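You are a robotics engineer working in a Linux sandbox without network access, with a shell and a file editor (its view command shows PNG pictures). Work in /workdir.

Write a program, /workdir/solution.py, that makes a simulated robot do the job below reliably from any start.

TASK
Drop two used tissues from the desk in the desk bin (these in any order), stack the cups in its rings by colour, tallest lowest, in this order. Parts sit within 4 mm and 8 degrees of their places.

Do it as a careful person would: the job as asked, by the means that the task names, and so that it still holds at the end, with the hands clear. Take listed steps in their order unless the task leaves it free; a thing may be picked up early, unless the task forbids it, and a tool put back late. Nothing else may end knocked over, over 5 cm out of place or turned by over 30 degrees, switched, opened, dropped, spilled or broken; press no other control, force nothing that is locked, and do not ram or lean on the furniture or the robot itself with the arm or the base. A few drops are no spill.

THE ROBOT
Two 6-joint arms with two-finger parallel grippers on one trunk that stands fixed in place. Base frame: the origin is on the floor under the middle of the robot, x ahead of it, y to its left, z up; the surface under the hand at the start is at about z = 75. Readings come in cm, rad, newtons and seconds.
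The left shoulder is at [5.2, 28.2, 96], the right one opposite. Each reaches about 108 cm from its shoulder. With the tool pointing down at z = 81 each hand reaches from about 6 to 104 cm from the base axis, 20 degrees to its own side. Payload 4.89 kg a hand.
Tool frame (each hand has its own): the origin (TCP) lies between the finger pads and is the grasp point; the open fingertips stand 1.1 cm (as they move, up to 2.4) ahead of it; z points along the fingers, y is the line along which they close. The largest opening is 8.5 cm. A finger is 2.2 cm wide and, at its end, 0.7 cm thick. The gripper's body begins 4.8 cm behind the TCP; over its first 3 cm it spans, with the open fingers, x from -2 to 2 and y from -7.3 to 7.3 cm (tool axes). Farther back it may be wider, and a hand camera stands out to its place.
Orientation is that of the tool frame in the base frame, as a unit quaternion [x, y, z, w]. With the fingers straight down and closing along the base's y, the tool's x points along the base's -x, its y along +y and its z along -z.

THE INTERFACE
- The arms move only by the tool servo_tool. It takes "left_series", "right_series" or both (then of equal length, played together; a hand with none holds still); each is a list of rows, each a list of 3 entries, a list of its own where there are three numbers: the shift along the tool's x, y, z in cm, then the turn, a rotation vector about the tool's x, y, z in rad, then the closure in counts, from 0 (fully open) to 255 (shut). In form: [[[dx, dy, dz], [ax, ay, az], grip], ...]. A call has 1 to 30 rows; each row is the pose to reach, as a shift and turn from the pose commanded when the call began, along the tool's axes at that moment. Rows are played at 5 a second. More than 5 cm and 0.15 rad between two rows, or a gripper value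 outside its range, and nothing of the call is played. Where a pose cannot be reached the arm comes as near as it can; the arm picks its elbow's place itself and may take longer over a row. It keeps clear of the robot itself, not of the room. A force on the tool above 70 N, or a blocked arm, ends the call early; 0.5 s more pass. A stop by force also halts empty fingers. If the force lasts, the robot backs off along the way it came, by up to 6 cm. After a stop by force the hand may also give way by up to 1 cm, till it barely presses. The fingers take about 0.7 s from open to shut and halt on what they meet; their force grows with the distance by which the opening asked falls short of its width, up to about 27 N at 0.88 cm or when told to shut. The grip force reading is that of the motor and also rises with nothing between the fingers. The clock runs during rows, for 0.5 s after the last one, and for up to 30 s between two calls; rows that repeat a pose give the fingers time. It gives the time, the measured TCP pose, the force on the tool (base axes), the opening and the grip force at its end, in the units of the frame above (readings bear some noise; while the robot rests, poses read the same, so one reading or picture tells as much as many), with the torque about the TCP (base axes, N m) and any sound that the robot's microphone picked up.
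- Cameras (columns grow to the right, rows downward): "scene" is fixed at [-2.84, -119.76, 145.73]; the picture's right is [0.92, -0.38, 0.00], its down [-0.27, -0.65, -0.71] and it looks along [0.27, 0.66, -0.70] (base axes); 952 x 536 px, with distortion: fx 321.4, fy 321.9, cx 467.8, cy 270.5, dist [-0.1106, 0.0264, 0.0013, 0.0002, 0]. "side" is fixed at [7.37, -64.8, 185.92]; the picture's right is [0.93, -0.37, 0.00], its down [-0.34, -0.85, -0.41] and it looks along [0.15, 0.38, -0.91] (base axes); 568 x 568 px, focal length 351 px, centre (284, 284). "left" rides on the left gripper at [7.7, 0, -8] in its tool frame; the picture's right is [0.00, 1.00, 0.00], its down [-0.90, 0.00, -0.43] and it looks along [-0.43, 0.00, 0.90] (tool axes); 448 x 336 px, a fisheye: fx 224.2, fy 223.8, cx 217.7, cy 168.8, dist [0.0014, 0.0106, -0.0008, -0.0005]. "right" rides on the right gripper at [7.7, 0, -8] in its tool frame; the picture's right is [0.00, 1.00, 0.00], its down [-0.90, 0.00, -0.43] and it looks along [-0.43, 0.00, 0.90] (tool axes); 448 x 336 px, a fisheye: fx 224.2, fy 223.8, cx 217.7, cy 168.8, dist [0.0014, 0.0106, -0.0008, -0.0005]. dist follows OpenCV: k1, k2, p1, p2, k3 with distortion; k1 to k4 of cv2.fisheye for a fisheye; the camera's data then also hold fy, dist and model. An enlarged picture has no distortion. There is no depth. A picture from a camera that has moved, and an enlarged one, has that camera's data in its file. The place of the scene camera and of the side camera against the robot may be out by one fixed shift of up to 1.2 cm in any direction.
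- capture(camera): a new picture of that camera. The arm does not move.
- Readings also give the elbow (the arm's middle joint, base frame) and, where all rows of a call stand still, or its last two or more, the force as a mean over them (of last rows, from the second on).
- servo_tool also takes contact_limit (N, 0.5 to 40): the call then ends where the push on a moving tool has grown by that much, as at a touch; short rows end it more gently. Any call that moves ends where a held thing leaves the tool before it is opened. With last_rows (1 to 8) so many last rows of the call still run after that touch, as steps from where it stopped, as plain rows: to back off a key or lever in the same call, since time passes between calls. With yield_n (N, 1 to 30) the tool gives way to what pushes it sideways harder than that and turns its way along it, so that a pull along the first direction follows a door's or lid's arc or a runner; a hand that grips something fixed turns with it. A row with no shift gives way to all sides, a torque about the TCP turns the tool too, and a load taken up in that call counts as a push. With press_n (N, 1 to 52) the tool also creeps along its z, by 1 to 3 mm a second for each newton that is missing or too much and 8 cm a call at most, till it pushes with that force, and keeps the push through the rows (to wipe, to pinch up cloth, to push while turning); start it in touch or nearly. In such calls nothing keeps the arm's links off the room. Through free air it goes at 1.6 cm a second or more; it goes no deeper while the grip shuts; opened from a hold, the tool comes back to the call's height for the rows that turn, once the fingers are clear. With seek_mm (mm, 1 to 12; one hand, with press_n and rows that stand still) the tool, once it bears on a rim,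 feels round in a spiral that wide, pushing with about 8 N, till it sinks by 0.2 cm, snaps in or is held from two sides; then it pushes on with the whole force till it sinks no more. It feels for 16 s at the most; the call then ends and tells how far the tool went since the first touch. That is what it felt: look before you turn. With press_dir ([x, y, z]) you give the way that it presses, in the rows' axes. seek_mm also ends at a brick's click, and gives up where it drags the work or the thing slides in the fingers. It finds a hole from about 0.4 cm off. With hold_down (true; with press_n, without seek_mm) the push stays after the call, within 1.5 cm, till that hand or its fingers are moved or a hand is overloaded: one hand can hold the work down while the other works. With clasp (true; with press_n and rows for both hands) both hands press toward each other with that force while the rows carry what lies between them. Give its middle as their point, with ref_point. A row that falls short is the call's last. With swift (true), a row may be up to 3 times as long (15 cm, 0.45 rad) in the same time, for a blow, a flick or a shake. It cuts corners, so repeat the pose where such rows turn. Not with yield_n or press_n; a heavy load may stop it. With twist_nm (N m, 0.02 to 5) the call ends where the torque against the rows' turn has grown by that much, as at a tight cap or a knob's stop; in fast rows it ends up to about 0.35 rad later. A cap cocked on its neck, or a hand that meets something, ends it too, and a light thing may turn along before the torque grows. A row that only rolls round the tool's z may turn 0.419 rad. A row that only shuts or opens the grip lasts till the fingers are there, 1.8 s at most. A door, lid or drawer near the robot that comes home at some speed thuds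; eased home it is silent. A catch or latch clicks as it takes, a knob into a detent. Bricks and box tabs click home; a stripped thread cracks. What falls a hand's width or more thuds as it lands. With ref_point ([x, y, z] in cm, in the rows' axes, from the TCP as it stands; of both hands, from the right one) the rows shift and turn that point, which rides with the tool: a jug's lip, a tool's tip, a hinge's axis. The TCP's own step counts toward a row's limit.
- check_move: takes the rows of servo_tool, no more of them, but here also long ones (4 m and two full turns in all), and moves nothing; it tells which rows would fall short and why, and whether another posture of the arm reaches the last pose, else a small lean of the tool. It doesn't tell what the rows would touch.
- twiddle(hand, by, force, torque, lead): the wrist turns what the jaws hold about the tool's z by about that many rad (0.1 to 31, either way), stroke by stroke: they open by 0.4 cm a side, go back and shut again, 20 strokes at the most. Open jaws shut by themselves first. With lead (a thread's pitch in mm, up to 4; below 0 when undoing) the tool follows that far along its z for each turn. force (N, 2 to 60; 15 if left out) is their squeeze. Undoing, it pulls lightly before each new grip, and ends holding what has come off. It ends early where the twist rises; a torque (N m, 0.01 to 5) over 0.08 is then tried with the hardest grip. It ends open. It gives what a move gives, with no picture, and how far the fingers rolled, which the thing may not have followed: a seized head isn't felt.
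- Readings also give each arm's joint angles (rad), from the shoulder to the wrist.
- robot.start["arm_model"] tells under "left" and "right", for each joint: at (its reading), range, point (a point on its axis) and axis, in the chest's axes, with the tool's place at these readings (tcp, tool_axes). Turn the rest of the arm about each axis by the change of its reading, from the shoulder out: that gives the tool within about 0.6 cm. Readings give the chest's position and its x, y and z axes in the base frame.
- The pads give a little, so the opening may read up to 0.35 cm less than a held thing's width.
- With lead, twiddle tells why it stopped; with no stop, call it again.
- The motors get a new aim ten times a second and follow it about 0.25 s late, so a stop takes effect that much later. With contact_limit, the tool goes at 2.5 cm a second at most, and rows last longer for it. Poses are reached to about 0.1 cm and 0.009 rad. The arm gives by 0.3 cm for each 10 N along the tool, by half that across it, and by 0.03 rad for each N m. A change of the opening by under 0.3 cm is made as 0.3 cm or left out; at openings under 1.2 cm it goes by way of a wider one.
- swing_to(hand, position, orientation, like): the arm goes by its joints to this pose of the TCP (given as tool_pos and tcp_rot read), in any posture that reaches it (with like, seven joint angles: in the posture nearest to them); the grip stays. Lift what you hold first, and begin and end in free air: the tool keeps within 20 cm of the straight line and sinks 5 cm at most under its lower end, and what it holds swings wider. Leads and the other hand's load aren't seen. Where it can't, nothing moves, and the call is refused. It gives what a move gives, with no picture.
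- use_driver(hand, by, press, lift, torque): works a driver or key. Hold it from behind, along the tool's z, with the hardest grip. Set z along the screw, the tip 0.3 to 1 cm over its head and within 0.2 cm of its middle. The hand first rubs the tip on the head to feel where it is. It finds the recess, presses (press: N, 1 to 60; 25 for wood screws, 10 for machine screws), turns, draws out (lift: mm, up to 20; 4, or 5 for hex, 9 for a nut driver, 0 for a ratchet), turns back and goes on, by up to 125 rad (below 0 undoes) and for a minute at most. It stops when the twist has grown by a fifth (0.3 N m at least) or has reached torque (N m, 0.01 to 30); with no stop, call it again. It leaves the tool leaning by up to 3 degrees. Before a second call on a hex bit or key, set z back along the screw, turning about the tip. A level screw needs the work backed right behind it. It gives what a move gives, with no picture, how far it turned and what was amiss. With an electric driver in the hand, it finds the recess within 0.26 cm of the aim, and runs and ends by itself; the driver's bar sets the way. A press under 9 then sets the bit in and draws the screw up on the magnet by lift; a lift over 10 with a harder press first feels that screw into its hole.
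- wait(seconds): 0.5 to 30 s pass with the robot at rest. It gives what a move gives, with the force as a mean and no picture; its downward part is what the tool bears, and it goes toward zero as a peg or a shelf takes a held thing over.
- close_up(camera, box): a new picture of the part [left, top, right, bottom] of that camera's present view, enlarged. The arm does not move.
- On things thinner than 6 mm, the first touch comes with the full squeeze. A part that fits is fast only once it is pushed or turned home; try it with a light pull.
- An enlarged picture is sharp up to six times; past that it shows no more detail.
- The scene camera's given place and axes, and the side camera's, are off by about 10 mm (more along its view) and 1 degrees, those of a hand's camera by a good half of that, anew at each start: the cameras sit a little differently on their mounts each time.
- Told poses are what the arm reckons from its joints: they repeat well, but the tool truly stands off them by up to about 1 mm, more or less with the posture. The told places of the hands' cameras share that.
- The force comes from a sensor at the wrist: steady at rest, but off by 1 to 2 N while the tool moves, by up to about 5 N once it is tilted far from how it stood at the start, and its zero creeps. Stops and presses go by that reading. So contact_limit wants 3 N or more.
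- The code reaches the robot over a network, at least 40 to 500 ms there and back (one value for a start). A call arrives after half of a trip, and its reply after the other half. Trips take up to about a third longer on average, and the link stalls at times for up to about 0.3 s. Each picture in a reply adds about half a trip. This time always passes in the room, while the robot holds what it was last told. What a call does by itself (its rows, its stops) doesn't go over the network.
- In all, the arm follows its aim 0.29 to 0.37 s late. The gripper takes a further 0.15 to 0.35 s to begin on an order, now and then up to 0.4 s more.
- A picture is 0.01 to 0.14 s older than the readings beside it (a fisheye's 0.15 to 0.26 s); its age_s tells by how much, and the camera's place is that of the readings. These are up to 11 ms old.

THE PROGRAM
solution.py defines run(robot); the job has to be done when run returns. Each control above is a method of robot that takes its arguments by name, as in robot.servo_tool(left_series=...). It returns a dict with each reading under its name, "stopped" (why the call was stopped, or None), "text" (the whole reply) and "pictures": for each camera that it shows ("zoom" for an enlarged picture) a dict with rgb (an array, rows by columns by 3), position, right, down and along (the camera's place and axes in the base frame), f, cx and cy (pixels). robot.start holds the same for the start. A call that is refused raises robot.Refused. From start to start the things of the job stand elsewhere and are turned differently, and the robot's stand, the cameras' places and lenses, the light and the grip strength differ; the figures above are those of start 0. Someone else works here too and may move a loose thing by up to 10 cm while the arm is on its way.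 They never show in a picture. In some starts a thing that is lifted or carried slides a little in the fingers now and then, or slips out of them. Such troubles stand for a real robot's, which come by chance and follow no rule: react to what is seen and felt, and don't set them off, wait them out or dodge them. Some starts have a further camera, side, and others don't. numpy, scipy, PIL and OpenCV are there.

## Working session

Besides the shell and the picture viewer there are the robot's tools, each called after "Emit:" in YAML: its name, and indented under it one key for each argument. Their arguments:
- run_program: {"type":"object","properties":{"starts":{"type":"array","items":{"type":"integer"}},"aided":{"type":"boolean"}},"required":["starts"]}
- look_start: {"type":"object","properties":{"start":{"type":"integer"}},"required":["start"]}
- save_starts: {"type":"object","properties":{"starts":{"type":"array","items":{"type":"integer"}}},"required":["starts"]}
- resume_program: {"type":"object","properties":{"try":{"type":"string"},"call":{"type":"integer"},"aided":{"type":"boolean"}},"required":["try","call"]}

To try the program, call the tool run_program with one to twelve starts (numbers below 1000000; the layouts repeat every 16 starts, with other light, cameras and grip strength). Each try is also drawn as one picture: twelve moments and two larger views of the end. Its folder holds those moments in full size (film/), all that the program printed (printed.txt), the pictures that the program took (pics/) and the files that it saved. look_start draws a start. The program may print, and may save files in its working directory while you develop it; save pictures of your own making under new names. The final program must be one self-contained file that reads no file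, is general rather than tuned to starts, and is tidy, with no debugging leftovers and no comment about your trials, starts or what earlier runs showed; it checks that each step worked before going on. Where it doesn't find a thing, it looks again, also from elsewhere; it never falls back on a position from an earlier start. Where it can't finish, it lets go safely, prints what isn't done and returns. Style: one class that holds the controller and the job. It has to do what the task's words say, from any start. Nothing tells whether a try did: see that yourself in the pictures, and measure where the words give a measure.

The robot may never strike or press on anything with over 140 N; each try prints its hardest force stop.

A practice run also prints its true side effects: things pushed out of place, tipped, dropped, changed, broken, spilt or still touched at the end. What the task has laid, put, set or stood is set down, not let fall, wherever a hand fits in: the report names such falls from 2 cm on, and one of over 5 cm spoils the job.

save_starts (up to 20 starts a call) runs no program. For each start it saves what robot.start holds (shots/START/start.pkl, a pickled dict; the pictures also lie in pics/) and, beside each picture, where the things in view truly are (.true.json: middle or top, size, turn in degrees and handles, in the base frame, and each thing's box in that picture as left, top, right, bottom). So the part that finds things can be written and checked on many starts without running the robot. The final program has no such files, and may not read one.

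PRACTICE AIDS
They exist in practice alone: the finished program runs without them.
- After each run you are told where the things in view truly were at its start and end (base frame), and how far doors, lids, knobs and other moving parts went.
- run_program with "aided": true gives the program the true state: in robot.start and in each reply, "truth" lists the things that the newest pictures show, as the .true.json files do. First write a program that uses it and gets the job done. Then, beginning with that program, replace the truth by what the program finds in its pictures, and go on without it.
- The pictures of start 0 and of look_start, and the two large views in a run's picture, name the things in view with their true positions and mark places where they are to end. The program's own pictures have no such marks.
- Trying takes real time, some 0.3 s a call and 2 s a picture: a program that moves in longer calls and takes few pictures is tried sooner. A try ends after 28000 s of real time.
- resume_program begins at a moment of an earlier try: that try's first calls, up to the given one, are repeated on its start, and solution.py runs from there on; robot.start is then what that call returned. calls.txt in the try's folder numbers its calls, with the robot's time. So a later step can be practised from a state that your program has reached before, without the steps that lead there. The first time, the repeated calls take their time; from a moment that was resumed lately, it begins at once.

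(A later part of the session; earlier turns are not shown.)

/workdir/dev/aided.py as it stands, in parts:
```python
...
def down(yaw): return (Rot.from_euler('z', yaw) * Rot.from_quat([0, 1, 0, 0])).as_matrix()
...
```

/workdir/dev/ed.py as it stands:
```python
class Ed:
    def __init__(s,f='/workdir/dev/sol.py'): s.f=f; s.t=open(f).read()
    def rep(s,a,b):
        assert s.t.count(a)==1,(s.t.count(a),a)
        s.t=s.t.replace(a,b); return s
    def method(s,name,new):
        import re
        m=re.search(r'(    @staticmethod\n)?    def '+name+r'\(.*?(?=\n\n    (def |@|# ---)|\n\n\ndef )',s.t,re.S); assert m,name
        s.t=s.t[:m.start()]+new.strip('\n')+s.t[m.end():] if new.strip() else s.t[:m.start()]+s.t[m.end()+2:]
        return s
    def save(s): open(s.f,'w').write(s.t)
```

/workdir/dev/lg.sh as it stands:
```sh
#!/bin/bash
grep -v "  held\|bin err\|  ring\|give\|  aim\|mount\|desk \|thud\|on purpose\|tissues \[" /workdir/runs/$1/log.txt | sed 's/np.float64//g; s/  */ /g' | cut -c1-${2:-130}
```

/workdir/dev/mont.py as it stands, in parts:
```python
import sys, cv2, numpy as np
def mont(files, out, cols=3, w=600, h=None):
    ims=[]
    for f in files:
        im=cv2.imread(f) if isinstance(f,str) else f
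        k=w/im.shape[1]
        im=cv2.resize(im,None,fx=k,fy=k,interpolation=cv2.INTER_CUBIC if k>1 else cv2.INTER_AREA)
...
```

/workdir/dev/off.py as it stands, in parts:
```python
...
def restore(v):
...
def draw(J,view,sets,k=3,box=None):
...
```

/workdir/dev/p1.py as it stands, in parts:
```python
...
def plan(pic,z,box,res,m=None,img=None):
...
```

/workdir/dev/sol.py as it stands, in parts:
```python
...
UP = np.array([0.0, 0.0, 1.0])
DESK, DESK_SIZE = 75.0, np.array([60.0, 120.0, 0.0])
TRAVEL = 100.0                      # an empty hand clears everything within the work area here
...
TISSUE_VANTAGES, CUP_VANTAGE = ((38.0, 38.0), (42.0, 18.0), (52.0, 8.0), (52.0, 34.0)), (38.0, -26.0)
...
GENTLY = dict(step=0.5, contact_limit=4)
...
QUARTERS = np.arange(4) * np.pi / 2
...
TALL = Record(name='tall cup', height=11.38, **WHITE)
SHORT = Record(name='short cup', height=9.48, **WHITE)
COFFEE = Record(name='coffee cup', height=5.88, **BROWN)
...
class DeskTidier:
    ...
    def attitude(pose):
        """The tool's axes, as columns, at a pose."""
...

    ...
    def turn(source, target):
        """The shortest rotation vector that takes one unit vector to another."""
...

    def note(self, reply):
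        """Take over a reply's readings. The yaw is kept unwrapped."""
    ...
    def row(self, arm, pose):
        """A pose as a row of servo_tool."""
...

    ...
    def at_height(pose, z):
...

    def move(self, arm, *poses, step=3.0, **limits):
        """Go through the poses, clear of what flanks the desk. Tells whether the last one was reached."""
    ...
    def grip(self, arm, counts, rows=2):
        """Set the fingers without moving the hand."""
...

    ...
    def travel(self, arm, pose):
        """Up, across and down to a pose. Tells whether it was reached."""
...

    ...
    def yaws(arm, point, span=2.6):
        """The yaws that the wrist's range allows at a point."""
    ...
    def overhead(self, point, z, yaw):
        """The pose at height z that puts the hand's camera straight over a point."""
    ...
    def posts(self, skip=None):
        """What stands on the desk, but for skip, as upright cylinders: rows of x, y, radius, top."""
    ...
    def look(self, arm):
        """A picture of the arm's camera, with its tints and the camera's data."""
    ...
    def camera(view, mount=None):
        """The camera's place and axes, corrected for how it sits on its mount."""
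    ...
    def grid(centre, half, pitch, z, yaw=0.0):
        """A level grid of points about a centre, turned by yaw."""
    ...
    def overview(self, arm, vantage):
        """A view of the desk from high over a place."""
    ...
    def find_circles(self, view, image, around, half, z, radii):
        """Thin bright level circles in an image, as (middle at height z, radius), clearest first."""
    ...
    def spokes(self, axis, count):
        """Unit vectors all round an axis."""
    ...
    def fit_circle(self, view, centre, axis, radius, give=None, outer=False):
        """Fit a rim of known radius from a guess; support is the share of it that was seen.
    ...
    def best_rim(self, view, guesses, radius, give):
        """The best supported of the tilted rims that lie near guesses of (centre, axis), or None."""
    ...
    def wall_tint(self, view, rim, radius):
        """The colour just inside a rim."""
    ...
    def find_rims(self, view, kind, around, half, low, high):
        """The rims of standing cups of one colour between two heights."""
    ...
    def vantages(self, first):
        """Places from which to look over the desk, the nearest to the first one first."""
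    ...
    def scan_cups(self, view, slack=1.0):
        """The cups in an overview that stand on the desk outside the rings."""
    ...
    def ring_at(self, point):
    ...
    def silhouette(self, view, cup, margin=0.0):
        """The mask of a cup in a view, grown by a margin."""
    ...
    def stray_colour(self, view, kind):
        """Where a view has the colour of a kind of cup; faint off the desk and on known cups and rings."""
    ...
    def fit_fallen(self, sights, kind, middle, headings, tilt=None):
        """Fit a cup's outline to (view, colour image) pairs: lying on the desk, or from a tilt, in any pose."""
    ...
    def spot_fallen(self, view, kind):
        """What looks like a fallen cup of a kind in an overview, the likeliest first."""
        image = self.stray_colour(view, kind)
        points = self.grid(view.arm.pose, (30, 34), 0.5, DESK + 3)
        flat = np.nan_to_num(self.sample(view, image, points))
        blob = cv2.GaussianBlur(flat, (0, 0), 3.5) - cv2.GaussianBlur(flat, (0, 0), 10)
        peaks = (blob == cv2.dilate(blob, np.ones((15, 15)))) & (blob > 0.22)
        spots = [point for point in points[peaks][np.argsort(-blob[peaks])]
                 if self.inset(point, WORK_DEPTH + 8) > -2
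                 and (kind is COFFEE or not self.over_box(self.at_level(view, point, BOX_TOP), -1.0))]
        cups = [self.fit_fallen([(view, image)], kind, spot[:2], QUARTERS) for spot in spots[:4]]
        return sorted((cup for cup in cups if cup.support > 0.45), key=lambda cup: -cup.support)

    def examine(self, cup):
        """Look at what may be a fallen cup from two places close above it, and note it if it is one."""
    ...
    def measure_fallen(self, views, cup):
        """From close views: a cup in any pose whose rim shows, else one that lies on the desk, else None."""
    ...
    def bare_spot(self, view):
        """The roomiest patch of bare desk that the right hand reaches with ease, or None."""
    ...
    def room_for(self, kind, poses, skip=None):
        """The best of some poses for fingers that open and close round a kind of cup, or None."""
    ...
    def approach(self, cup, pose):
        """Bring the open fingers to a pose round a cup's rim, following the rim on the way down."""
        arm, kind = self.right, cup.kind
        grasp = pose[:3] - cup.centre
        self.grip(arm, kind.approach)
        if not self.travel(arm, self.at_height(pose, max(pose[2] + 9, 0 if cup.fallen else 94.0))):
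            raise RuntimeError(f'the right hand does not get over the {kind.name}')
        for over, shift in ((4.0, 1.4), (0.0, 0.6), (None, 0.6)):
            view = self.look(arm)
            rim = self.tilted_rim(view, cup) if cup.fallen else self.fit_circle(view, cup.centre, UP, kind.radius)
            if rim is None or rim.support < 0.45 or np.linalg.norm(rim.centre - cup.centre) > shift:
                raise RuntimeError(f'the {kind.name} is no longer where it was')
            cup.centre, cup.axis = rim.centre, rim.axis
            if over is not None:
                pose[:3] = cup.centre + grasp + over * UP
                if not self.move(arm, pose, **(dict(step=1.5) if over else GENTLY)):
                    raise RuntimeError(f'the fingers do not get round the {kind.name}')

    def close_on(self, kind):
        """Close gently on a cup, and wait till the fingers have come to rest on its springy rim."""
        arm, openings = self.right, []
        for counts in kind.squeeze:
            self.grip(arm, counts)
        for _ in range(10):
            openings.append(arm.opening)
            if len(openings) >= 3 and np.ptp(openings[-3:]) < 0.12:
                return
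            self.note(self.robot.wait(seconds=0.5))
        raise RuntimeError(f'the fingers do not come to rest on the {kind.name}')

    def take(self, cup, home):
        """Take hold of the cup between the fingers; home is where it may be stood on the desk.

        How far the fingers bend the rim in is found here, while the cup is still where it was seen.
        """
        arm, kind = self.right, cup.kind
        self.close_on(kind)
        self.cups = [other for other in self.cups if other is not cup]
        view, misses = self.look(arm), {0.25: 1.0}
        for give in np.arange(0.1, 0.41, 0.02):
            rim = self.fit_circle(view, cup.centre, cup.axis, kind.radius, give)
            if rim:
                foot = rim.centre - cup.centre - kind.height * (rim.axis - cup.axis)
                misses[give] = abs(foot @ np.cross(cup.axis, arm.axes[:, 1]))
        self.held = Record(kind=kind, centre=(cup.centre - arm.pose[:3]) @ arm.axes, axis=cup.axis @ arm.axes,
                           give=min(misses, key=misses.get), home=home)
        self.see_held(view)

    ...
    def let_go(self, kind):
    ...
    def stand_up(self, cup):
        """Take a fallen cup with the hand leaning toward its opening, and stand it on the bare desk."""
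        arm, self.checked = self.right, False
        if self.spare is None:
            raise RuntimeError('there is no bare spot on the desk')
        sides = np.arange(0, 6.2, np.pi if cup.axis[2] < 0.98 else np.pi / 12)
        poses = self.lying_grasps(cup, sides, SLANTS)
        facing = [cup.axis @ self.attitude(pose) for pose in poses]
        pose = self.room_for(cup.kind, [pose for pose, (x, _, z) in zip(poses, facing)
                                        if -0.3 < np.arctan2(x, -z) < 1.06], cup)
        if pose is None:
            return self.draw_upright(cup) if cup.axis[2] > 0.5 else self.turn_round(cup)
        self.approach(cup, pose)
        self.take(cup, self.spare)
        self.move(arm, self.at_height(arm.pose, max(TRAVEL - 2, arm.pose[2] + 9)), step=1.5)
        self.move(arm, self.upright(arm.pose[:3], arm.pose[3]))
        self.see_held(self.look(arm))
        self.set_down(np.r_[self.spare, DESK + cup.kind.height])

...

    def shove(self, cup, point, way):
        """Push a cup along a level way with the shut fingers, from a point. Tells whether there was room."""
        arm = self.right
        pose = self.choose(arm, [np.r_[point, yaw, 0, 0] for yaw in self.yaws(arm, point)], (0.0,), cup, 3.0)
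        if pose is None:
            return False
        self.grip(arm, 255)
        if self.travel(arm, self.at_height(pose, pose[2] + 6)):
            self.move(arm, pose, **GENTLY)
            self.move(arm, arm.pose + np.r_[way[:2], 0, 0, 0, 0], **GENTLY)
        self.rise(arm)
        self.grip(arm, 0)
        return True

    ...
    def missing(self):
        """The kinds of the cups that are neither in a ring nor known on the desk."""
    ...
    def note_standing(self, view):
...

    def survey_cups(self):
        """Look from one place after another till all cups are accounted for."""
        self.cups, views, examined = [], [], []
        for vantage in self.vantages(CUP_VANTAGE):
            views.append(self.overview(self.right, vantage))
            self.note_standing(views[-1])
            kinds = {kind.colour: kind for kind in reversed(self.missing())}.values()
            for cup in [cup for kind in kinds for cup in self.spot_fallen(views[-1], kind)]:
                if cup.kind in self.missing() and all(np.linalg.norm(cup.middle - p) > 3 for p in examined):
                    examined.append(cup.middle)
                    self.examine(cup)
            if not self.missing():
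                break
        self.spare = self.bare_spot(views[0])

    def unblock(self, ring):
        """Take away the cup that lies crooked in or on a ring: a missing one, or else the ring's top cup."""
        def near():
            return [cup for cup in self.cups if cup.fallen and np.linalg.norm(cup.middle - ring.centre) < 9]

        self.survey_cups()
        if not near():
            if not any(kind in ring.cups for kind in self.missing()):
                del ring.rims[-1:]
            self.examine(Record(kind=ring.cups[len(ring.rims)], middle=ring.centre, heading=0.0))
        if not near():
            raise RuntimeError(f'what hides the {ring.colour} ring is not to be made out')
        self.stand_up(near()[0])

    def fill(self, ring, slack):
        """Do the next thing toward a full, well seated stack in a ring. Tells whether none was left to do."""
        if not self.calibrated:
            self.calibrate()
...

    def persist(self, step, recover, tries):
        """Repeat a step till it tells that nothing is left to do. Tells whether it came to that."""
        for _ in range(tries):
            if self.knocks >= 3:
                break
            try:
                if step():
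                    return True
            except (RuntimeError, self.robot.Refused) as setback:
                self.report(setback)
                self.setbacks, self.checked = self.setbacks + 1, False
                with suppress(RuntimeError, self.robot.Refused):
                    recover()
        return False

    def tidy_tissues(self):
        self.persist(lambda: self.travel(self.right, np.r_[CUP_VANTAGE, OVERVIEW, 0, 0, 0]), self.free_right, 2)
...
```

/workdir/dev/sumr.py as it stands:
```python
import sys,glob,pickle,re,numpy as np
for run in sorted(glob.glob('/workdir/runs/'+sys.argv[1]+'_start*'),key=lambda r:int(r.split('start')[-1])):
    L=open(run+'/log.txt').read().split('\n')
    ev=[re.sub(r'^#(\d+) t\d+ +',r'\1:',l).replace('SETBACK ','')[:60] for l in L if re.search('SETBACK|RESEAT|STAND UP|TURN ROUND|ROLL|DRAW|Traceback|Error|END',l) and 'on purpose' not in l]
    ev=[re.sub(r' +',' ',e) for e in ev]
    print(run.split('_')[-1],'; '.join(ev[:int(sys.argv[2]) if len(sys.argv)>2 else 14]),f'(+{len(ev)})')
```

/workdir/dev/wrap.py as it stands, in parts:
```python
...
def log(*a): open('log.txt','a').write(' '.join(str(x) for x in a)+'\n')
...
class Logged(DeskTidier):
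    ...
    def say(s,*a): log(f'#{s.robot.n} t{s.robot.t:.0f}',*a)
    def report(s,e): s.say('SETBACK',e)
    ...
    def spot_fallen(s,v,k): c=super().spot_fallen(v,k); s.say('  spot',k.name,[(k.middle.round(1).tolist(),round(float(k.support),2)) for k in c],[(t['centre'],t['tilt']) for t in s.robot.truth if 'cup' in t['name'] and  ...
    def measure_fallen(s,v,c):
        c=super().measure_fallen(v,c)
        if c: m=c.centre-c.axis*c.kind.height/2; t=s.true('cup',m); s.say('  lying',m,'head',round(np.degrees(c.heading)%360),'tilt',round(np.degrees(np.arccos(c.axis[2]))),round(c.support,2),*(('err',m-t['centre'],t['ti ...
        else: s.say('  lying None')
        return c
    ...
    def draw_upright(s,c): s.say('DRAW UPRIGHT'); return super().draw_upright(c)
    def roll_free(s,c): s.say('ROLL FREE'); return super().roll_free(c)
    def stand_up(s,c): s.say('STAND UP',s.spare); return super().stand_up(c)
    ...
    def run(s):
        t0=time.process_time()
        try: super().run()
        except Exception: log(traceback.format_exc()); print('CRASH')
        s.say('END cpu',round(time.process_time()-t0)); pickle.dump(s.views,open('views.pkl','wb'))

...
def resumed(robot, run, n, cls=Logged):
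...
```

```bash
cd /workdir/dev; cp sol.py sol_029.py; cat > e.py <<'E'
from ed import Ed
e=Ed()
e.rep('''from contextlib import suppress
''','''from contextlib import suppress
from itertools import product
''')
e.rep('''# grasp point under the bead; approach, squeeze, release: closures of the fingers, in counts.
WHITE = dict(colour='white', radius=3.70, foot=2.65, depth=0.7, approach=0, squeeze=(28, 50), release=10)
BROWN = dict(colour='brown', radius=3.06, foot=2.3, depth=-0.1, approach=30, squeeze=(66, 85), release=50)''',
'''# grasp point under the bead; approach, by_rim, by_foot, release: closures of the fingers, in counts.
WHITE = dict(colour='white', radius=3.70, foot=2.65, depth=0.7,
             approach=0, by_rim=(28, 50), by_foot=(70, 94), release=10)
BROWN = dict(colour='brown', radius=3.06, foot=2.3, depth=-0.1,
             approach=30, by_rim=(66, 85), by_foot=(88, 108), release=50)''')
e.rep('''WHITE['squeeze'][-1]''','''WHITE['by_rim'][-1]''')
e.rep('''        for k in np.argsort(-worth):''','''        for k in np.argsort(-worth)[:60]:''')
e.rep('''    def find_circles(self, view, image, around, half, z, radii):
        """Thin bright level circles in an image, as (middle at height z, radius), clearest first."""
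        pitch = 0.16
        points = self.grid(around, np.add(half, 5.0), pitch, z)
''','''    def find_circles(self, view, image, around, half, radii, axis=UP):
        """Thin bright circles in an image, as (middle, radius) in a plane through a point, clearest first."""
        pitch = 0.16
        offsets = self.grid((0, 0), np.add(half, 5.0), pitch, 0.0)
        points = around + offsets @ Rotation.from_rotvec(self.turn(UP, axis)).as_matrix().T
''')
e.rep('''(abs(points[..., :2] - around[:2]) <= half)''','''(abs(offsets[..., :2]) <= half)''')
e.method('find_rims','''    def find_rims(self, view, kind, around, half, low, high, axis=UP):
        """The rims of cups of one colour between two heights: level ones, or ones tilted about as an axis."""
        place, z = self.camera(view)[0], (low + high) / 2
        small, large = (kind.radius * (place[2] - z) / (place[2] - end) for end in (low, high))
        rims = []
        for middle, radius in self.find_circles(view, view.rgb[..., 1:].mean(2), np.r_[around[:2], z], half,
                                                np.arange(small, min(large, 4.7) + 0.06, 0.12), axis):
            guess = place + (middle - place) * kind.radius / radius
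            rim = self.fit_circle(view, guess, axis, kind.radius, None if axis is UP else 0.0)
            if rim is None or rim.support < 0.6 or not low < rim.centre[2] < high:
                continue
            redness = self.wall_tint(view, rim, kind.radius)[0]
            fresh = all(np.linalg.norm((rim.centre - other.centre)[:2]) > 3 for other in rims)
            if fresh and (redness > 0.08 if kind.colour == 'brown' else -0.25 < redness < 0.03):
                rims.append(rim)
        return rims
''')
e.rep('''view.rgb[..., 0].copy(), ring.centre, 2.5, ring.top,''','''view.rgb[..., 0].copy(), np.r_[ring.centre, ring.top], 2.5,''')
e.rep('''                  for ring in self.rings if not ring.blocked
                  for top in [ring.rims[-1][2] if ring.rims else ring.top]]''','''                  for ring in self.rings for top in [self.mouth(ring)]]''')
e.rep('''    def read_ring(self, view, ring):''','''    @staticmethod
    def mouth(ring):
        """The height of a ring's top cup's rim, or of the empty ring."""
        return ring.rims[-1][2] if ring.rims else ring.top

    def read_ring(self, view, ring):''')
e.rep('''        hover = (ring.rims[-1][2] if ring.rims else ring.top) + 3.5 if ring else DESK + 2.3''','''        hover = self.mouth(ring) + 3.5 if ring else DESK + 2.3''')
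e.rep('''        z, radius = (ring.rims[-1][2], ring.cups[0].radius) if ring.rims else (ring.top, ring.radius)''','''        z, radius = self.mouth(ring), ring.cups[0].radius if ring.rims else ring.radius''')
e.method('fit_fallen','''    def fit_fallen(self, sights, kind, middle, headings):
        """Fit the outline of a cup on the desk to (view, colour image) pairs: lying, or else upside down."""
        lying = np.arctan2(kind.height, kind.radius + 0.1 - kind.foot)

        def unpack(x):
            heading, tilt = (x[2] / 5, lying) if len(x) == 3 else (0.0, np.pi)
            axis = np.array([np.sin(tilt) * np.cos(heading), np.sin(tilt) * np.sin(heading), np.cos(tilt)])
            centre = np.r_[x[:2] + axis[:2] * kind.height / 2, DESK + (kind.radius + 0.1) * np.sin(tilt)]
            return Record(kind=kind, axis=axis, centre=centre, middle=x[:2], heading=heading, fallen=True)

        def cost(x):
            cup, contrast = unpack(x), 0.0
            for view, image in sights:
                inner, outer = (self.silhouette(view, cup, margin) for margin in (0.05, 1.0))
                contrast += cv2.mean(image, inner)[0] - cv2.mean(image, outer - inner)[0]
            return -contrast / len(sights)

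        fits = []
        for x in [np.r_[middle, 5 * heading] for heading in headings] + [middle]:
            for size in (1.5, 0.5):
                simplex = x + np.vstack([0 * x, size * np.eye(len(x))])
                x = minimize(cost, x, method='Nelder-Mead',
                             options=dict(initial_simplex=simplex, xatol=size / 10, fatol=0.01)).x
            fits.append(Record(support=-cost(x), **vars(unpack(x))))
        return max(fits, key=lambda fit: fit.support)

    def find_leaning(self, views, kind, around, ground):
        """The cup whose rim shows best in two views, leaning any way with its foot near a height, or None."""
        known = [cup.centre for cup in self.cups] + [rim for ring in self.rings for rim in ring.rims]
        axes = [np.cos(tilt) * UP + np.sin(tilt) * spoke for tilt in np.arange(0.1, 1.2, 0.2)
                for spoke in self.spokes(UP, int(4 + 26 * np.sin(tilt)))]
        rims = []
        for view, axis in product(views, axes):
            z = ground + kind.height * axis[2] + kind.foot * np.hypot(*axis[:2])
            for rim in self.find_rims(view, kind, around + 0.65 * kind.height * axis[:2], 3.5,
                                      z - 2.5, z + 2.5, axis):
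                if rim.axis[2] > 0.3 and all(np.linalg.norm(rim.centre - point) > 1.0 for point in known):
                    again = [self.best_rim(other, [(rim.centre, rim.axis)], kind.radius, 0.0) for other in views]
                    rims.append((sum(fit.support for fit in again if fit), rim))
        if not rims:
            return None
        rim = max(rims, key=lambda pair: pair[0])[1]
        return Record(kind=kind, fallen=True, middle=(rim.centre - rim.axis * kind.height / 2)[:2],
                      heading=np.arctan2(rim.axis[1], rim.axis[0]), **vars(rim))
''')
e.method('examine','''    def examine(self, kind, middle, ground=DESK + 1.0):
        """Look from two places close above at what may be a fallen cup. Gives the cup, or None."""
        views = []
        for shift in ((-6.0, 12.0), (0.0, 0.0)):
            over = np.maximum(middle + shift, (26.0, -np.inf))
            self.travel(self.right, self.overhead(over, TRAVEL + 2, 0.0))
            views.append(self.look(self.right))
            self.note_standing(views[-1])
        return self.measure_fallen(views, kind, middle, ground) if kind in self.missing() else None
''')
e.method('measure_fallen','''    def measure_fallen(self, views, kind, middle, ground):
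        """From close views: a leaning cup whose rim shows, else one that lies or is upside down, else None."""
        flat = self.fit_fallen([(view, self.stray_colour(view, kind)) for view in views], kind, middle, QUARTERS)
        return self.find_leaning(views, kind, middle, ground) or (flat if flat.support > 0.58 else None)
''')
e.save()
E
python3 e.py; cat > t5.py <<'E'
from off import *
import sys,re
for a in sys.argv[1:]:
    run,n,kn,*g=a.split(':'); V=[v for v in views(run) if v['n']<=int(n) and v['by']==['examine']][-2:]
    J,v2=restore(V[1]); _,v1=restore(V[0]); v1.arm=J.right
    kind={'t':TALL,'s':SHORT,'c':COFFEE}[kn]; cam=J.camera(v2)[0][:2]; ground=DESK+1
    if g: ring=J.rings[int(g[0])]; cam=ring.centre; ground=J.mouth(ring)-1.5
    t0=time.time(); c=J.measure_fallen([v1,v2],kind,cam,ground); dt=time.time()-t0
    T=[(t['centre'],t['tilt']) for t in V[1]['truth'] if 'cup' in t['name'] and t['tilt']>8]
    print(a,V[1]['n'],c and ((c.centre-c.axis*kind.height/2).round(1),round(np.degrees(np.arccos(c.axis[2]))),round(c.support,2)),T,f'{dt:.0f}s')
E
python3 t5.py 029_start43:150:s:0 025_start27:14:c:1 026_start27:37:c 026_start27:80:c 029_start44:75:t 029_start42:58:t 029_start42:62:t 029_start41:90:s 029_start40:94:t 029_start43:146:s 029_start44:991:s 029_start39:241:c
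```

```text
029_start43:150:s:0 150 (array([55.4, -9.4, 83.5]), 13, np.float64(0.62)) [([53.9, -10.7, 82.0], 15), ([57.5, -9.5, 89.8], 52)] 6s
025_start27:14:c:1 14 (array([42.6, -9.8, 79.7]), 44, np.float64(0.79)) [([42.7, -9.8, 79.7], 44)] 7s
026_start27:37:c 37 (array([42.7, -9.8, 79.8]), 45, np.float64(0.78)) [([42.8, -9.8, 79.7], 44)] 7s
026_start27:80:c 80 (array([42.8, -9.7, 79.7]), 45, np.float64(0.76)) [([42.9, -9.8, 79.8], 45)] 7s
029_start44:75:t 75 (array([33. , 13.8, 82.5]), 40, np.float64(0.97)) [([32.8, 13.8, 82.6], 39)] 6s
029_start42:58:t 58 None [([60.6, -18.8, 78.1], 85), ([39.4, -14.6, 78.8], 39)] 5s
029_start42:62:t 62 (array([ 60.5, -18.9,  78.2]), 84, 0.82) [([60.6, -18.8, 78.1], 85), ([39.4, -14.6, 78.8], 39)] 5s
029_start41:90:s 90 (array([63.7, 10.4, 78.2]), 83, 0.62) [([63.6, 10.1, 80.6], 165)] 5s
029_start40:94:t 94 None [([58.3, 31.5, 78.6], 85)] 6s
029_start43:146:s 146 None [([53.9, -10.7, 82.0], 15), ([57.5, -9.5, 89.8], 52)] 5s
029_start44:991:s 991 None [([37.6, 2.4, 79.3], 84)] 4s
029_start39:241:c 241 (array([39. , -2.4, 77.7]), 82, 0.86) [([39.1, -2.7, 77.6], 83)] 4s
```

```bash
cd /workdir/dev; cat > a_.py <<'E'
from off import *
out=[]
def two(run,n):
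    V=[v for v in views(run) if v['n']<=n and v['by']==['examine']][-2:]
    J,v2=restore(V[1]); _,v1=restore(V[0]); v1.arm=J.right; return J,[v1,v2]
J,vs=two('029_start43',150); c=J.measure_fallen(vs,SHORT,J.rings[0].centre,85.8); print(c and (c.middle,c.axis,c.support))
out.append(draw(J,vs[1],[],k=1))
J,vs=two('029_start42',58); c=J.measure_fallen(vs,SHORT,J.camera(vs[1])[0][:2],76); print(c and (c.middle,c.axis,c.support))
for run,n,k in (('029_start41',90,SHORT),('029_start41',119,SHORT),('029_start40',94,TALL)):
    J,vs=two(run,n); S=[(v,J.stray_colour(v,k)) for v in vs]; m=J.camera(vs[1])[0][:2]
    for h in ([],QUARTERS):
        f=J.fit_fallen(S,k,m,h); print(run,n,f.middle,f.axis,f.support)
    if n!=119:
      for v,im in S: 
        a=draw(J,v,[],k=1); a[...,2]=im*255; out.append(a)
out.append(out[0]*0)
cv2.imwrite('/workdir/v/a.png',np.vstack([np.hstack(out[i:i+3]) for i in range(0,len(out),3)]))
E
python3 a_.py
```

```text
None
None
029_start41 90 [62.59  9.88] [ 0.  0. -1.] 0.5368931936750141
029_start41 90 [63.72 10.4 ] [-0.95 -0.28  0.12] 0.6158731964186837
029_start41 119 [62.62 10.08] [ 0.  0. -1.] 0.5475503070811779
029_start41 119 [63.84 10.43] [-0.95 -0.29  0.12] 0.6232363575962392
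029_start40 94 [60.76 20.73] [ 0.  0. -1.] 0.5568802722175491
029_start40 94 [60.76 20.73] [ 0.  0. -1.] 0.5568802722175491
```

View /workdir/v/a.png

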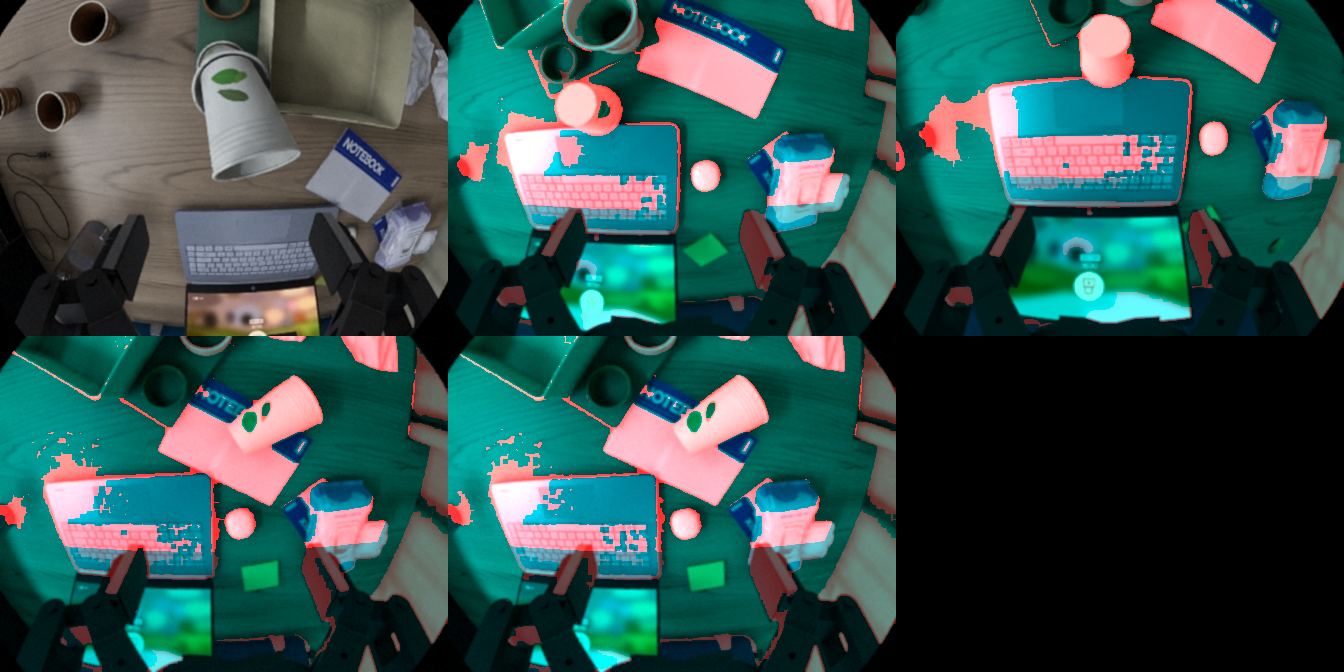

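```bash
cd /workdir/dev; cat > e.py <<'E'
from ed import Ed
e=Ed()
e.rep('''            heading, tilt = (x[2] / 5, lying) if len(x) == 3 else (0.0, np.pi)
''','''            heading, tilt = ((x[2] / 5, lying) if len(x) == 3 else
                             (np.arctan2(x[3], x[2]), np.pi - min(np.hypot(*x[2:]) / 10, 0.45)))
''')
e.rep('''for heading in headings] + [middle]:''','''for heading in QUARTERS] + [np.r_[middle, 0, 0]]:''')
e.rep('''def fit_fallen(self, sights, kind, middle, headings):''','''def fit_fallen(self, sights, kind, middle):''')
e.rep('''kind, spot[:2], QUARTERS)''','''kind, spot[:2])''')
e.rep('''for view in views], kind, middle, QUARTERS)''','''for view in views], kind, middle)''')
e.rep('''"""The cup whose rim shows best in two views,''','''"""The cup whose rim shows best in some views,''')
e.rep('''            for rim in self.find_rims(view, kind, around + 0.65 * kind.height * axis[:2], 3.5,
                                      z - 2.5, z + 2.5, axis):
''','''            centre = np.r_[around + 0.65 * kind.height * axis[:2], z]
            sight = self.camera(view)[0] - centre
            if sight @ axis < 0.55 * np.linalg.norm(sight):
                continue
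            for rim in self.find_rims(view, kind, centre, 3.5, z - 2.5, z + 2.5, axis):
''')
e.method('examine','''    def examine(self, kind, middle, ground=DESK + 1.0):
        """Look from close above and all round at what may be a fallen cup. Gives the cup, or None."""
        views = []
        for shift in ((0.0, 0.0), (-6.0, 11.0), (11.0, 0.0), (-6.0, -11.0)):
            over = np.maximum(middle + shift, (26.0, -np.inf))
            self.travel(self.right, self.overhead(over, max(TRAVEL + 2, ground + 20), 0.0))
            views.append(self.look(self.right))
            self.note_standing(views[-1])
            if kind not in self.missing():
                return None
        return self.measure_fallen(views, kind, middle, ground)
''')
e.method('close_on','''    def close_on(self, kind, closures):
        """Close gently on a cup, and wait till the fingers have come to rest on its springy wall."""
        arm, openings = self.right, []
        for counts in closures:
            self.grip(arm, counts)
        for _ in range(10):
            openings.append(arm.opening)
            if len(openings) >= 3 and np.ptp(openings[-3:]) < 0.12:
                return
            self.note(self.robot.wait(seconds=0.5))
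        raise RuntimeError(f'the fingers do not come to rest on the {kind.name}')
''')
e.rep('''        self.close_on(kind)
        self.cups =''','''        self.close_on(kind, kind.by_rim)
        self.cups =''')
e.rep('''        sides = np.arange(0, 6.2,''','''        if cup.axis[2] < -0.5:
            return self.turn_over(cup)
        sides = np.arange(0, 6.2,''')
s=e.s
a=s.index('''        self.grip(arm, kind.approach)
        if not (self.travel(arm, self.at_height(pose, pose[2] + 6)) and''')
b=s.index('    def shove(')
e.s=s[:a]+'''        self.relay(cup, pose, goal, kind.by_rim)

    def turn_over(self, cup):
        """Take a cup that is upside down by its foot, swing the hand over, and lay it on the bare desk."""
        arm, kind = self.right, cup.kind
        point = cup.centre - (kind.height - 1.0) * cup.axis
        pose = self.room_for(kind, [np.r_[point, yaw, 0, lean] for lean in (0.6, -0.6)
                                    for yaw in self.yaws(arm, point)], cup)
        if pose is None:
            raise RuntimeError(f'there is no room to take the upturned {kind.name}')
        mouth, goals = (cup.centre - point) @ self.attitude(pose), []
        for yaw in self.yaws(arm, self.spare):
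            goal = np.r_[self.spare, DESK + kind.radius - 0.3, yaw, 0, -0.8 * np.sign(pose[5])]
            goal[:3] -= self.attitude(goal) @ mouth * (0.5, 0.5, 1.0)
            goals.append(goal)
        goal = self.room_for(kind, goals, cup)
        if goal is None:
            raise RuntimeError(f'there is no room to lay the {kind.name} down')
        self.relay(cup, pose, goal, kind.by_foot)

    def relay(self, cup, pose, goal, closures):
        """Take a fallen cup with the hand at one pose and lay it down with the hand at another."""
        arm, kind = self.right, cup.kind
        self.grip(arm, kind.approach)
        if not (self.travel(arm, self.at_height(pose, pose[2] + 6)) and self.move(arm, pose, **GENTLY)):
            raise RuntimeError(f'the fingers do not get round the fallen {kind.name}')
        self.close_on(kind, closures)
        clear = self.posts(cup)[:, 3].max() + kind.height + 2
        for stop in (self.at_height(pose, clear), self.at_height(goal, clear), self.at_height(goal, goal[2] + 4)):
            self.move(arm, stop, step=2.0) or self.move(arm, stop, step=2.0)
        self.move(arm, goal, **GENTLY)
        self.let_go(kind)

'''+s[b:]
e.method('survey_cups','''    def survey_cups(self):
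        """Look from one place after another till all cups are accounted for; doubtful ones count last."""
        self.cups, views, examined, doubtful = [], [], [], []
        for vantage in self.vantages(CUP_VANTAGE):
            views.append(self.overview(self.right, vantage))
            self.note_standing(views[-1])
            kinds = {kind.colour: kind for kind in reversed(self.missing())}.values()
            for spot in [spot for kind in kinds for spot in self.spot_fallen(views[-1], kind)]:
                if spot.kind in self.missing() and all(np.linalg.norm(spot.middle - p) > 3 for p in examined):
                    examined.append(spot.middle)
                    cup = self.examine(spot.kind, spot.middle)
                    if cup:
                        (self.cups if cup.support > 0.68 else doubtful).append(cup)
            if not self.missing():
                break
        for cup in sorted(doubtful, key=lambda cup: -cup.support):
            if cup.kind in self.missing():
                self.cups.append(cup)
        self.spare = self.bare_spot(views[0])
''')
e.method('unblock','''    def unblock(self, ring):
        """Take away the cup that lies crooked in or on a ring: the next one, or else the ring's top cup."""
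        view = self.overview(self.right, CUP_VANTAGE)
        self.cups = self.scan_cups(view)
        self.spare, rims = self.bare_spot(view), ring.rims
        for level in range(min(len(rims), len(ring.cups) - 1), max(len(rims) - 2, -1), -1):
            ring.rims = rims[:level]
            cup = self.examine(ring.cups[level], ring.centre, self.mouth(ring) - 1.5)
            if cup:
                return self.stand_up(cup)
        ring.rims, ring.blocked = rims, False
        self.survey_cups()
        for cup in self.cups:
            if cup.fallen:
                return self.stand_up(cup)
        raise RuntimeError(f'what hides the {ring.colour} ring is not to be made out')
''')
e.rep('''        ring.rims, ring.blocked = rims, False
''','''        ring.rims = rims
''')
e.method('persist','''    def persist(self, step, recover, tries):
        """Repeat a step till it tells that nothing is left to do. Tells whether it came to that."""
        former = self.setbacks
        for _ in range(tries):
            if self.knocks >= 3 or self.setbacks - former >= 7:
                break
            try:
                if step():
                    return True
            except (RuntimeError, self.robot.Refused) as setback:
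                self.report(setback)
                self.setbacks, self.checked = self.setbacks + 1, False
                with suppress(RuntimeError, self.robot.Refused):
                    recover()
        return False
''')
e.save()
s=open('wrap.py').read()
s=s.replace("def measure_fallen(s,v,c):\n        c=super().measure_fallen(v,c)","def measure_fallen(s,v,*a):\n        c=super().measure_fallen(v,*a)")
s=s.replace("    def roll_free(s,c):","    def turn_over(s,c): s.say('TURN OVER'); return super().turn_over(c)\n    def unblock(s,r): s.say('UNBLOCK',r.colour); return super().unblock(r)\n    def roll_free(s,c):")
s=s.replace("            s.n+=1\n","            s.n+=1\n            if s.t>s.start.get('t',0)+1100: raise KeyError('practice time is up')\n")
s=s.replace("except Exception: log(traceback.format_exc()); print('CRASH')","except Exception: log(traceback.format_exc()[-300:]); print('CRASH')")
s+='''
class Slipper(Logged):
    """practice only: opens the fingers at a random row of a carry, to exercise the recovery"""
    drops=2
    def tidy_tissues(s):
        s.rng=np.random.default_rng(int(abs(s.robot.start['left_tool_pos'][0]*100+s.robot.start['right_tool_pos'][1]*1000))+s.seed); s.n=0; s.plan=set(s.rng.choice(5,s.drops,replace=False)); s.armed=False
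        return True if s.skip else super().tidy_tissues()
    seed=0; skip=False; armed=False
    def carry(s,goal):
        key=sum(len(r.rims) for r in s.rings)
        s.armed=key in s.plan and s.ring_at(goal) is not None
        if s.armed: s.plan.discard(key)
        return super().carry(goal)
    def play(s,arm,poses,**lim):
        if not s.armed: return super().play(arm,poses,**lim)
        s.armed=False; k=int(s.rng.uniform(.35,.9)*len(poses))-2; rows=[s.row(arm,p) for p in poses]
        for r in rows[k:]: r[2]=max(arm.counts-35,0)
        s.say('DROP',s.held.kind.name,poses[k][:3],k,len(poses))
        rep=s.robot.servo_tool(right_series=rows); arm.pose=poses[len(poses)//2]; s.note(rep); arm.counts=rows[-1][2]; return rep['stopped']
'''
open('wrap.py','w').write(s)
E
grep -n "self.s\b\|self\.[a-z]* *=" ed.py | head -3; python3 e.py && python3 -c "import wrap" && sed -i 's/ROLL|DRAW|/ROLL|DRAW|OVER|UNBL|DROP|/' sumr.py
cat > ../solution.py <<'E'
import sys; sys.path.insert(0,'/workdir/dev')
from wrap import *
def run(robot):
    J=resumed(robot,'029_start41',90)
    J.checked=False; J.held=None; J.right.counts=0
    try: J.persist(lambda: J.fill(J.rings[0],.6),J.free_right,5)
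    finally: J.say('END'); pickle.dump(J.views,open('views.pkl','wb'))
E
```

```text
Traceback (most recent call last):
  File "/workdir/dev/e.py", line 50, in <module>
    s=e.s
      ^^^
AttributeError: 'Ed' object has no attribute 's'
```

```bash
cd /workdir/dev; cat ed.py | head -12; A=$(grep -o "s\.[a-z]*=open\|s\.[a-z]* = open" ed.py | head -1 | sed 's/s\.//; s/ *= *open//'); echo attr=$A; sed -i "s/e\.s\b/e.$A/g" e.py; python3 e.py && python3 -c "import wrap" && sed -i 's/ROLL|DRAW|/ROLL|DRAW|OVER|UNBL|DROP|/' sumr.py; grep -c turn_over sol.py
```

```text
class Ed:
    def __init__(s,f='/workdir/dev/sol.py'): s.f=f; s.t=open(f).read()
    def rep(s,a,b):
        assert s.t.count(a)==1,(s.t.count(a),a)
        s.t=s.t.replace(a,b); return s
    def method(s,name,new):
        import re
        m=re.search(r'(    @staticmethod\n)?    def '+name+r'\(.*?(?=\n\n    (def |@|# ---)|\n\n\ndef )',s.t,re.S); assert m,name
        s.t=s.t[:m.start()]+new.strip('\n')+s.t[m.end():] if new.strip() else s.t[:m.start()]+s.t[m.end()+2:]
        return s
    def save(s): open(s.f,'w').write(s.t)
attr=t
2
```

Emit:
resume_program:
  try: "029_start41"
  call: 90
  aided: true

```text
start 41: the program ran to its end; ended at 432 s after 147 calls; force stops 0; side effects: none; picture: runs/030_start41/film.png
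truly, at the start (base frame, cm): used tissue middle [37.9, 31.3, 76.1], its own corners [[29.7, 39.1, 75.0], [33.8, 29.2, 77.0], [44.5, 24.6, 78.5], [42.5, 34.7, 78.3]], 69% lying open; desk bin middle [44.5, 5.2, 79.8], turned 23.0 degrees; used tissue middle [39.0, 49.4, 76.1], its own corners [[33.3, 53.0, 79.3], [33.0, 42.5, 75.2], [46.3, 43.8, 78.4], [46.3, 57.1, 75.0]], 75% lying open; tall used paper cup middle [46.6, -16.7, 80.8], turned 10.0 degrees; short used paper cup middle [30.9, -30.9, 79.8], turned 77.0 degrees; used coffee cup middle [36.6, -15.5, 78.0], turned -106.0 degrees; used coffee cup middle [47.7, -26.7, 78.0], turned -106.0 degrees; used coffee cup middle [40.3, -41.1, 78.0], turned -87.0 degrees; bottle cap middle [75.5, -28.7, 94.0], turned -90.0 degrees; drinking bottle middle [75.5, -28.5, 84.5], turned -90.0 degrees; sticky note middle [65.0, -59.0, 106.0], turned 180.0 degrees; large notebook cover middle [57.4, 29.1, 75.5], turned to -0.0 degrees (shut 0.0, open 175.0); charging plug middle [56.5, -36.9, 75.4], turned 90.0 degrees
truly, at the end (base frame, cm): used tissue middle [37.9, 31.3, 76.1], its own corners [[29.7, 39.1, 75.0], [33.8, 29.2, 77.0], [44.5, 24.6, 78.5], [42.5, 34.7, 78.3]], 69% lying open; desk bin middle [44.5, 5.2, 79.8], turned 23.0 degrees; used tissue middle [39.0, 49.4, 76.1], its own corners [[33.3, 53.0, 79.3], [33.0, 42.5, 75.2], [46.3, 43.8, 78.4], [46.3, 57.1, 75.0]], 75% lying open; tall used paper cup middle [52.6, 14.1, 81.8], turned 15.0 degrees; short used paper cup middle [55.2, -5.2, 78.1], turned 103.0 degrees; used coffee cup middle [36.6, -15.5, 78.0], turned -106.0 degrees; used coffee cup middle [47.7, -26.7, 78.0], turned -106.0 degrees; used coffee cup middle [40.3, -41.1, 78.0], turned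 -87.0 degrees; click pad middle [71.8, 7.3, 76.6], slid to -0.0 (shut 0.0, open 0.1); bottle cap middle [75.5, -28.7, 94.0], turned -90.0 degrees; up arrow key middle [77.1, -3.3, 76.6], slid to -0.0 (shut 0.0, open 0.1); forward arrow key middle [77.1, -7.0, 76.6], slid to -0.0 (shut 0.0, open 0.1); back arrow key middle [77.0, -1.3, 76.6], slid to -0.0 (shut 0.0, open 0.1); second alt key middle [77.0, 0.7, 76.6], slid to -0.0 (shut 0.0, open 0.1); second shift key middle [78.9, -4.0, 76.6], slid to -0.0 (shut 0.0, open 0.1); slash key middle [78.8, -0.8, 76.6], slid to -0.0 (shut 0.0, open 0.1)
truly, parts that move: large notebook cover turns from 0 (shut) to 175 (open) degrees: -0 at the start, -0 to -0 on the way, -0 at the end; click pad slides from 0 (shut) to 1 (open) mm: -0 at the start, -0 to -0 on the way, -0 at the end; space key slides from 0 (shut) to 1 (open) mm: -0 at the start, -0 to -0 on the way, -0 at the end; shift key slides from 0 (shut) to 1 (open) mm: -0 at the start, -0 to -0 on the way, -0 at the end; earbud case lid turns from 0 (shut) to 105 (open) degrees: -0 at the start, -0 to -0 on the way, -0 at the end; caps key slides from 0 (shut) to 1 (open) mm: -0 at the start, -0 to -0 on the way, -0 at the end; second shift key slides from 0 (shut) to 1 (open) mm: -0 at the start, -0 to -0 on the way, -0 at the end; enter key slides from 0 (shut) to 1 (open) mm: -0 at the start, -0 to -0 on the way, -0 at the end
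```

```bash
cd /workdir; dev/lg.sh 030_start41 170 | head -40
```

```text
#10 t159 spot coffee cup [] [([63.6, 10.1, 80.6], 165)]
#10 t159 spot short cup [([63.7, 9.6], 0.55), ([69.1, -0.8], 0.54)] [([63.6, 10.1, 80.6], 165)]
 # 15 t 168.8 ['right hand out of reach, approached as far as the arm can: row 2 (row 2: joint 3 at its en']
 # 16 t 169.7 ['right hand out of reach, approached as far as the arm can: row 1 (row 1: joint 3 at its en']
#19 t173 lying [63.84 10.15 80.68] head 3 tilt 162 0.8 err [0.24 0.05 0.08] 165
#21 t182 STAND UP [ 57.5 -14.51]
#21 t182 TURN OVER
#22 t182 pose [62.7 10.1 84.2] [-63. 0. 34.] gap 2.78
#23 t182 pose [ 59. -18.5 78.7] [ 94. 0. -46.] gap 1.67
 # 29 t 198.5 ['stopped in row 2 (right hand): the held thing left the tool; the commanded pose is now the']
#49 t242 spot coffee cup [] [([54.7, -5.2, 78.1], 84)]
#49 t242 spot short cup [([55.0, -5.3], 0.81), ([68.7, -1.9], 0.48)] [([54.7, -5.2, 78.1], 84)]
#57 t255 lying [55. -5.28 78.2 ] head 23 tilt 83 0.83 err [ 0.3 -0.08 0.1 ] 84
#57 t255 STAND UP [ 59. -20.01]
#57 t255 TURN ROUND [ 59. -20.01]
#57 t255 ROLL FREE
#58 t255 pose [54.3 -3.6 82.2] [-56. 0. 0.] gap 0.44
 # 62 t 271.4 ['stopped in row 12 (right hand): the force on the tool changed by as much as was asked; the']
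#76 t293 spot short cup [([55.1, -5.2], 0.82)] [([54.9, -5.2, 78.1], 84)]
#84 t306 lying [55.1 -5.16 78.2 ] head 22 tilt 83 0.83 err [0.2 0.04 0.1 ] 84
#84 t306 STAND UP [ 59. -20.01]
#84 t306 TURN ROUND [ 59. -20.01]
#84 t306 ROLL FREE
#85 t306 pose [54.4 -3.5 82.2] [-50. 0. 0.] gap 0.37
#103 t344 spot coffee cup [] [([55.0, -5.2, 78.1], 84)]
#103 t344 spot short cup [([55.2, -5.2], 0.84)] [([55.0, -5.2, 78.1], 84)]
#111 t357 lying [55.29 -5.14 78.2 ] head 22 tilt 83 0.83 err [0.29 0.06 0.1 ] 84
#111 t357 STAND UP [ 59. -19.01]
#111 t357 TURN ROUND [ 59. -19.01]
#111 t357 ROLL FREE
#112 t357 pose [54.6 -3.5 82.2] [-50. 0. 0.] gap 0.45
#130 t396 spot coffee cup [] [([55.1, -5.2, 78.1], 84)]
#130 t396 spot short cup [([55.3, -5.2], 0.83), ([68.9, -1.0], 0.49)] [([55.1, -5.2, 78.1], 84)]
#138 t409 lying [55.37 -5.16 78.2 ] head 23 tilt 83 0.84 err [0.27 0.04 0.1 ] 84
#138 t409 STAND UP [ 59. -20.01]
#138 t409 TURN ROUND [ 59. -20.01]
#138 t409 ROLL FREE
#139 t409 pose [54.7 -3.5 82.2] [-45. 0. 0.] gap 0.48
 # 143 t 425.0 ['stopped in row 11 (right hand): the force on the tool changed by as much as was asked; the']
#147 t432 END
```

```bash
cd /workdir; sed -n 110,122p runs/030_start41/calls.txt | tr '\n' ';'; cat > solution.py <<'E'
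import sys; sys.path.insert(0,'/workdir/dev')
from wrap import *
class Dbg(Logged):
    watch=False
    def move(s,arm,*p,**k):
        r=super().move(arm,*p,**k)
        if s.watch: s.look(arm); s.say('moved',arm.pose[:3],np.degrees(arm.pose[3:]).round(),arm.opening,arm.squeeze,[(t['centre'],t['tilt']) for t in s.robot.truth if 'short' in t['name']])
        return r
    def relay(s,*a): s.watch=True; super().relay(*a); s.watch=False
    def shove(s,*a): s.watch=True; r=super().shove(*a); s.watch=False; return r
def run(robot):
    J=resumed(robot,'029_start41',90,Dbg)
    J.checked=False; J.held=None; J.right.counts=0
    try: J.persist(lambda: J.fill(J.rings[0],.6),J.free_right,2)
    finally: J.say('END'); pickle.dump(J.views,open('views.pkl','wb'))
E
```

```text
110 182.1 s servo_tool;111 182.2 s capture;112 182.8 s check_move;113 182.9 s check_move;114 184.1 s servo_tool;115 188.4 s servo_tool;116 190.9 s servo_tool;117 194.7 s servo_tool;118 196.4 s servo_tool;119 198.5 s servo_tool;120 199.6 s wait;121 200.7 s wait;122 203.4 s servo_tool;
```

Emit:
resume_program:
  try: "029_start41"
  call: 90
  aided: true

```text
start 41: the program ran to its end; ended at 299 s after 90 calls; force stops 0; side effects: none; picture: runs/031_start41/film.png
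truly, at the start (base frame, cm): used tissue middle [37.9, 31.3, 76.1], its own corners [[29.7, 39.1, 75.0], [33.8, 29.2, 77.0], [44.5, 24.6, 78.5], [42.5, 34.7, 78.3]], 69% lying open; desk bin middle [44.5, 5.2, 79.8], turned 23.0 degrees; used tissue middle [39.0, 49.4, 76.1], its own corners [[33.3, 53.0, 79.3], [33.0, 42.5, 75.2], [46.3, 43.8, 78.4], [46.3, 57.1, 75.0]], 75% lying open; tall used paper cup middle [46.6, -16.7, 80.8], turned 10.0 degrees; short used paper cup middle [30.9, -30.9, 79.8], turned 77.0 degrees; used coffee cup middle [36.6, -15.5, 78.0], turned -106.0 degrees; used coffee cup middle [47.7, -26.7, 78.0], turned -106.0 degrees; used coffee cup middle [40.3, -41.1, 78.0], turned -87.0 degrees; bottle cap middle [75.5, -28.7, 94.0], turned -90.0 degrees; drinking bottle middle [75.5, -28.5, 84.5], turned -90.0 degrees; sticky note middle [65.0, -59.0, 106.0], turned 180.0 degrees; large notebook cover middle [57.4, 29.1, 75.5], turned to -0.0 degrees (shut 0.0, open 175.0); charging plug middle [56.5, -36.9, 75.4], turned 90.0 degrees
truly, at the end (base frame, cm): used tissue middle [37.9, 31.3, 76.1], its own corners [[29.7, 39.1, 75.0], [33.8, 29.2, 77.0], [44.5, 24.6, 78.5], [42.5, 34.7, 78.3]], 69% lying open; desk bin middle [44.5, 5.2, 79.8], turned 23.0 degrees; used tissue middle [39.0, 49.4, 76.1], its own corners [[33.3, 53.0, 79.3], [33.0, 42.5, 75.2], [46.3, 43.8, 78.4], [46.3, 57.1, 75.0]], 75% lying open; tall used paper cup middle [52.6, 14.1, 81.8], turned 15.0 degrees; short used paper cup middle [56.4, -16.0, 78.1], turned 108.0 degrees; used coffee cup middle [36.6, -15.5, 78.0], turned -106.0 degrees; used coffee cup middle [47.7, -26.7, 78.0], turned -106.0 degrees; used coffee cup middle [40.3, -41.1, 78.0],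 turned -87.0 degrees; charging plug middle [56.5, -36.9, 75.4], turned 90.0 degrees; drinking bottle middle [75.5, -28.5, 84.5], turned -90.0 degrees; bottle cap middle [75.5, -28.7, 94.0], turned -90.0 degrees; forward arrow key middle [77.1, -7.0, 76.6], slid to -0.0 (shut 0.0, open 0.1); down arrow key middle [77.1, -5.1, 76.6], slid to -0.0 (shut 0.0, open 0.1); up arrow key middle [77.1, -3.3, 76.6], slid to -0.0 (shut 0.0, open 0.1); back arrow key middle [77.0, -1.3, 76.6], slid to -0.0 (shut 0.0, open 0.1); second shift key middle [78.9, -4.0, 76.6], slid to -0.0 (shut 0.0, open 0.1)
truly, parts that move: large notebook cover turns from 0 (shut) to 175 (open) degrees: -0 at the start, -0 to -0 on the way, -0 at the end; alt key slides from 0 (shut) to 1 (open) mm: -0 at the start, -0 to -0 on the way, -0 at the end; click pad slides from 0 (shut) to 1 (open) mm: -0 at the start, -0 to -0 on the way, -0 at the end; laptop lid turns from 0 (shut) to 115 (open) degrees: 115.6 at the start, 115.6 to 115.6 on the way, 115.6 at the end; space key slides from 0 (shut) to 1 (open) mm: -0 at the start, -0 to -0 on the way, -0 at the end; letter v key slides from 0 (shut) to 1 (open) mm: -0 at the start, -0 to -0 on the way, -0 at the end; letter c key slides from 0 (shut) to 1 (open) mm: -0 at the start, -0 to -0 on the way, -0 at the end; letter b key slides from 0 (shut) to 1 (open) mm: -0 at the start, -0 to -0 on the way, -0 at the end
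```

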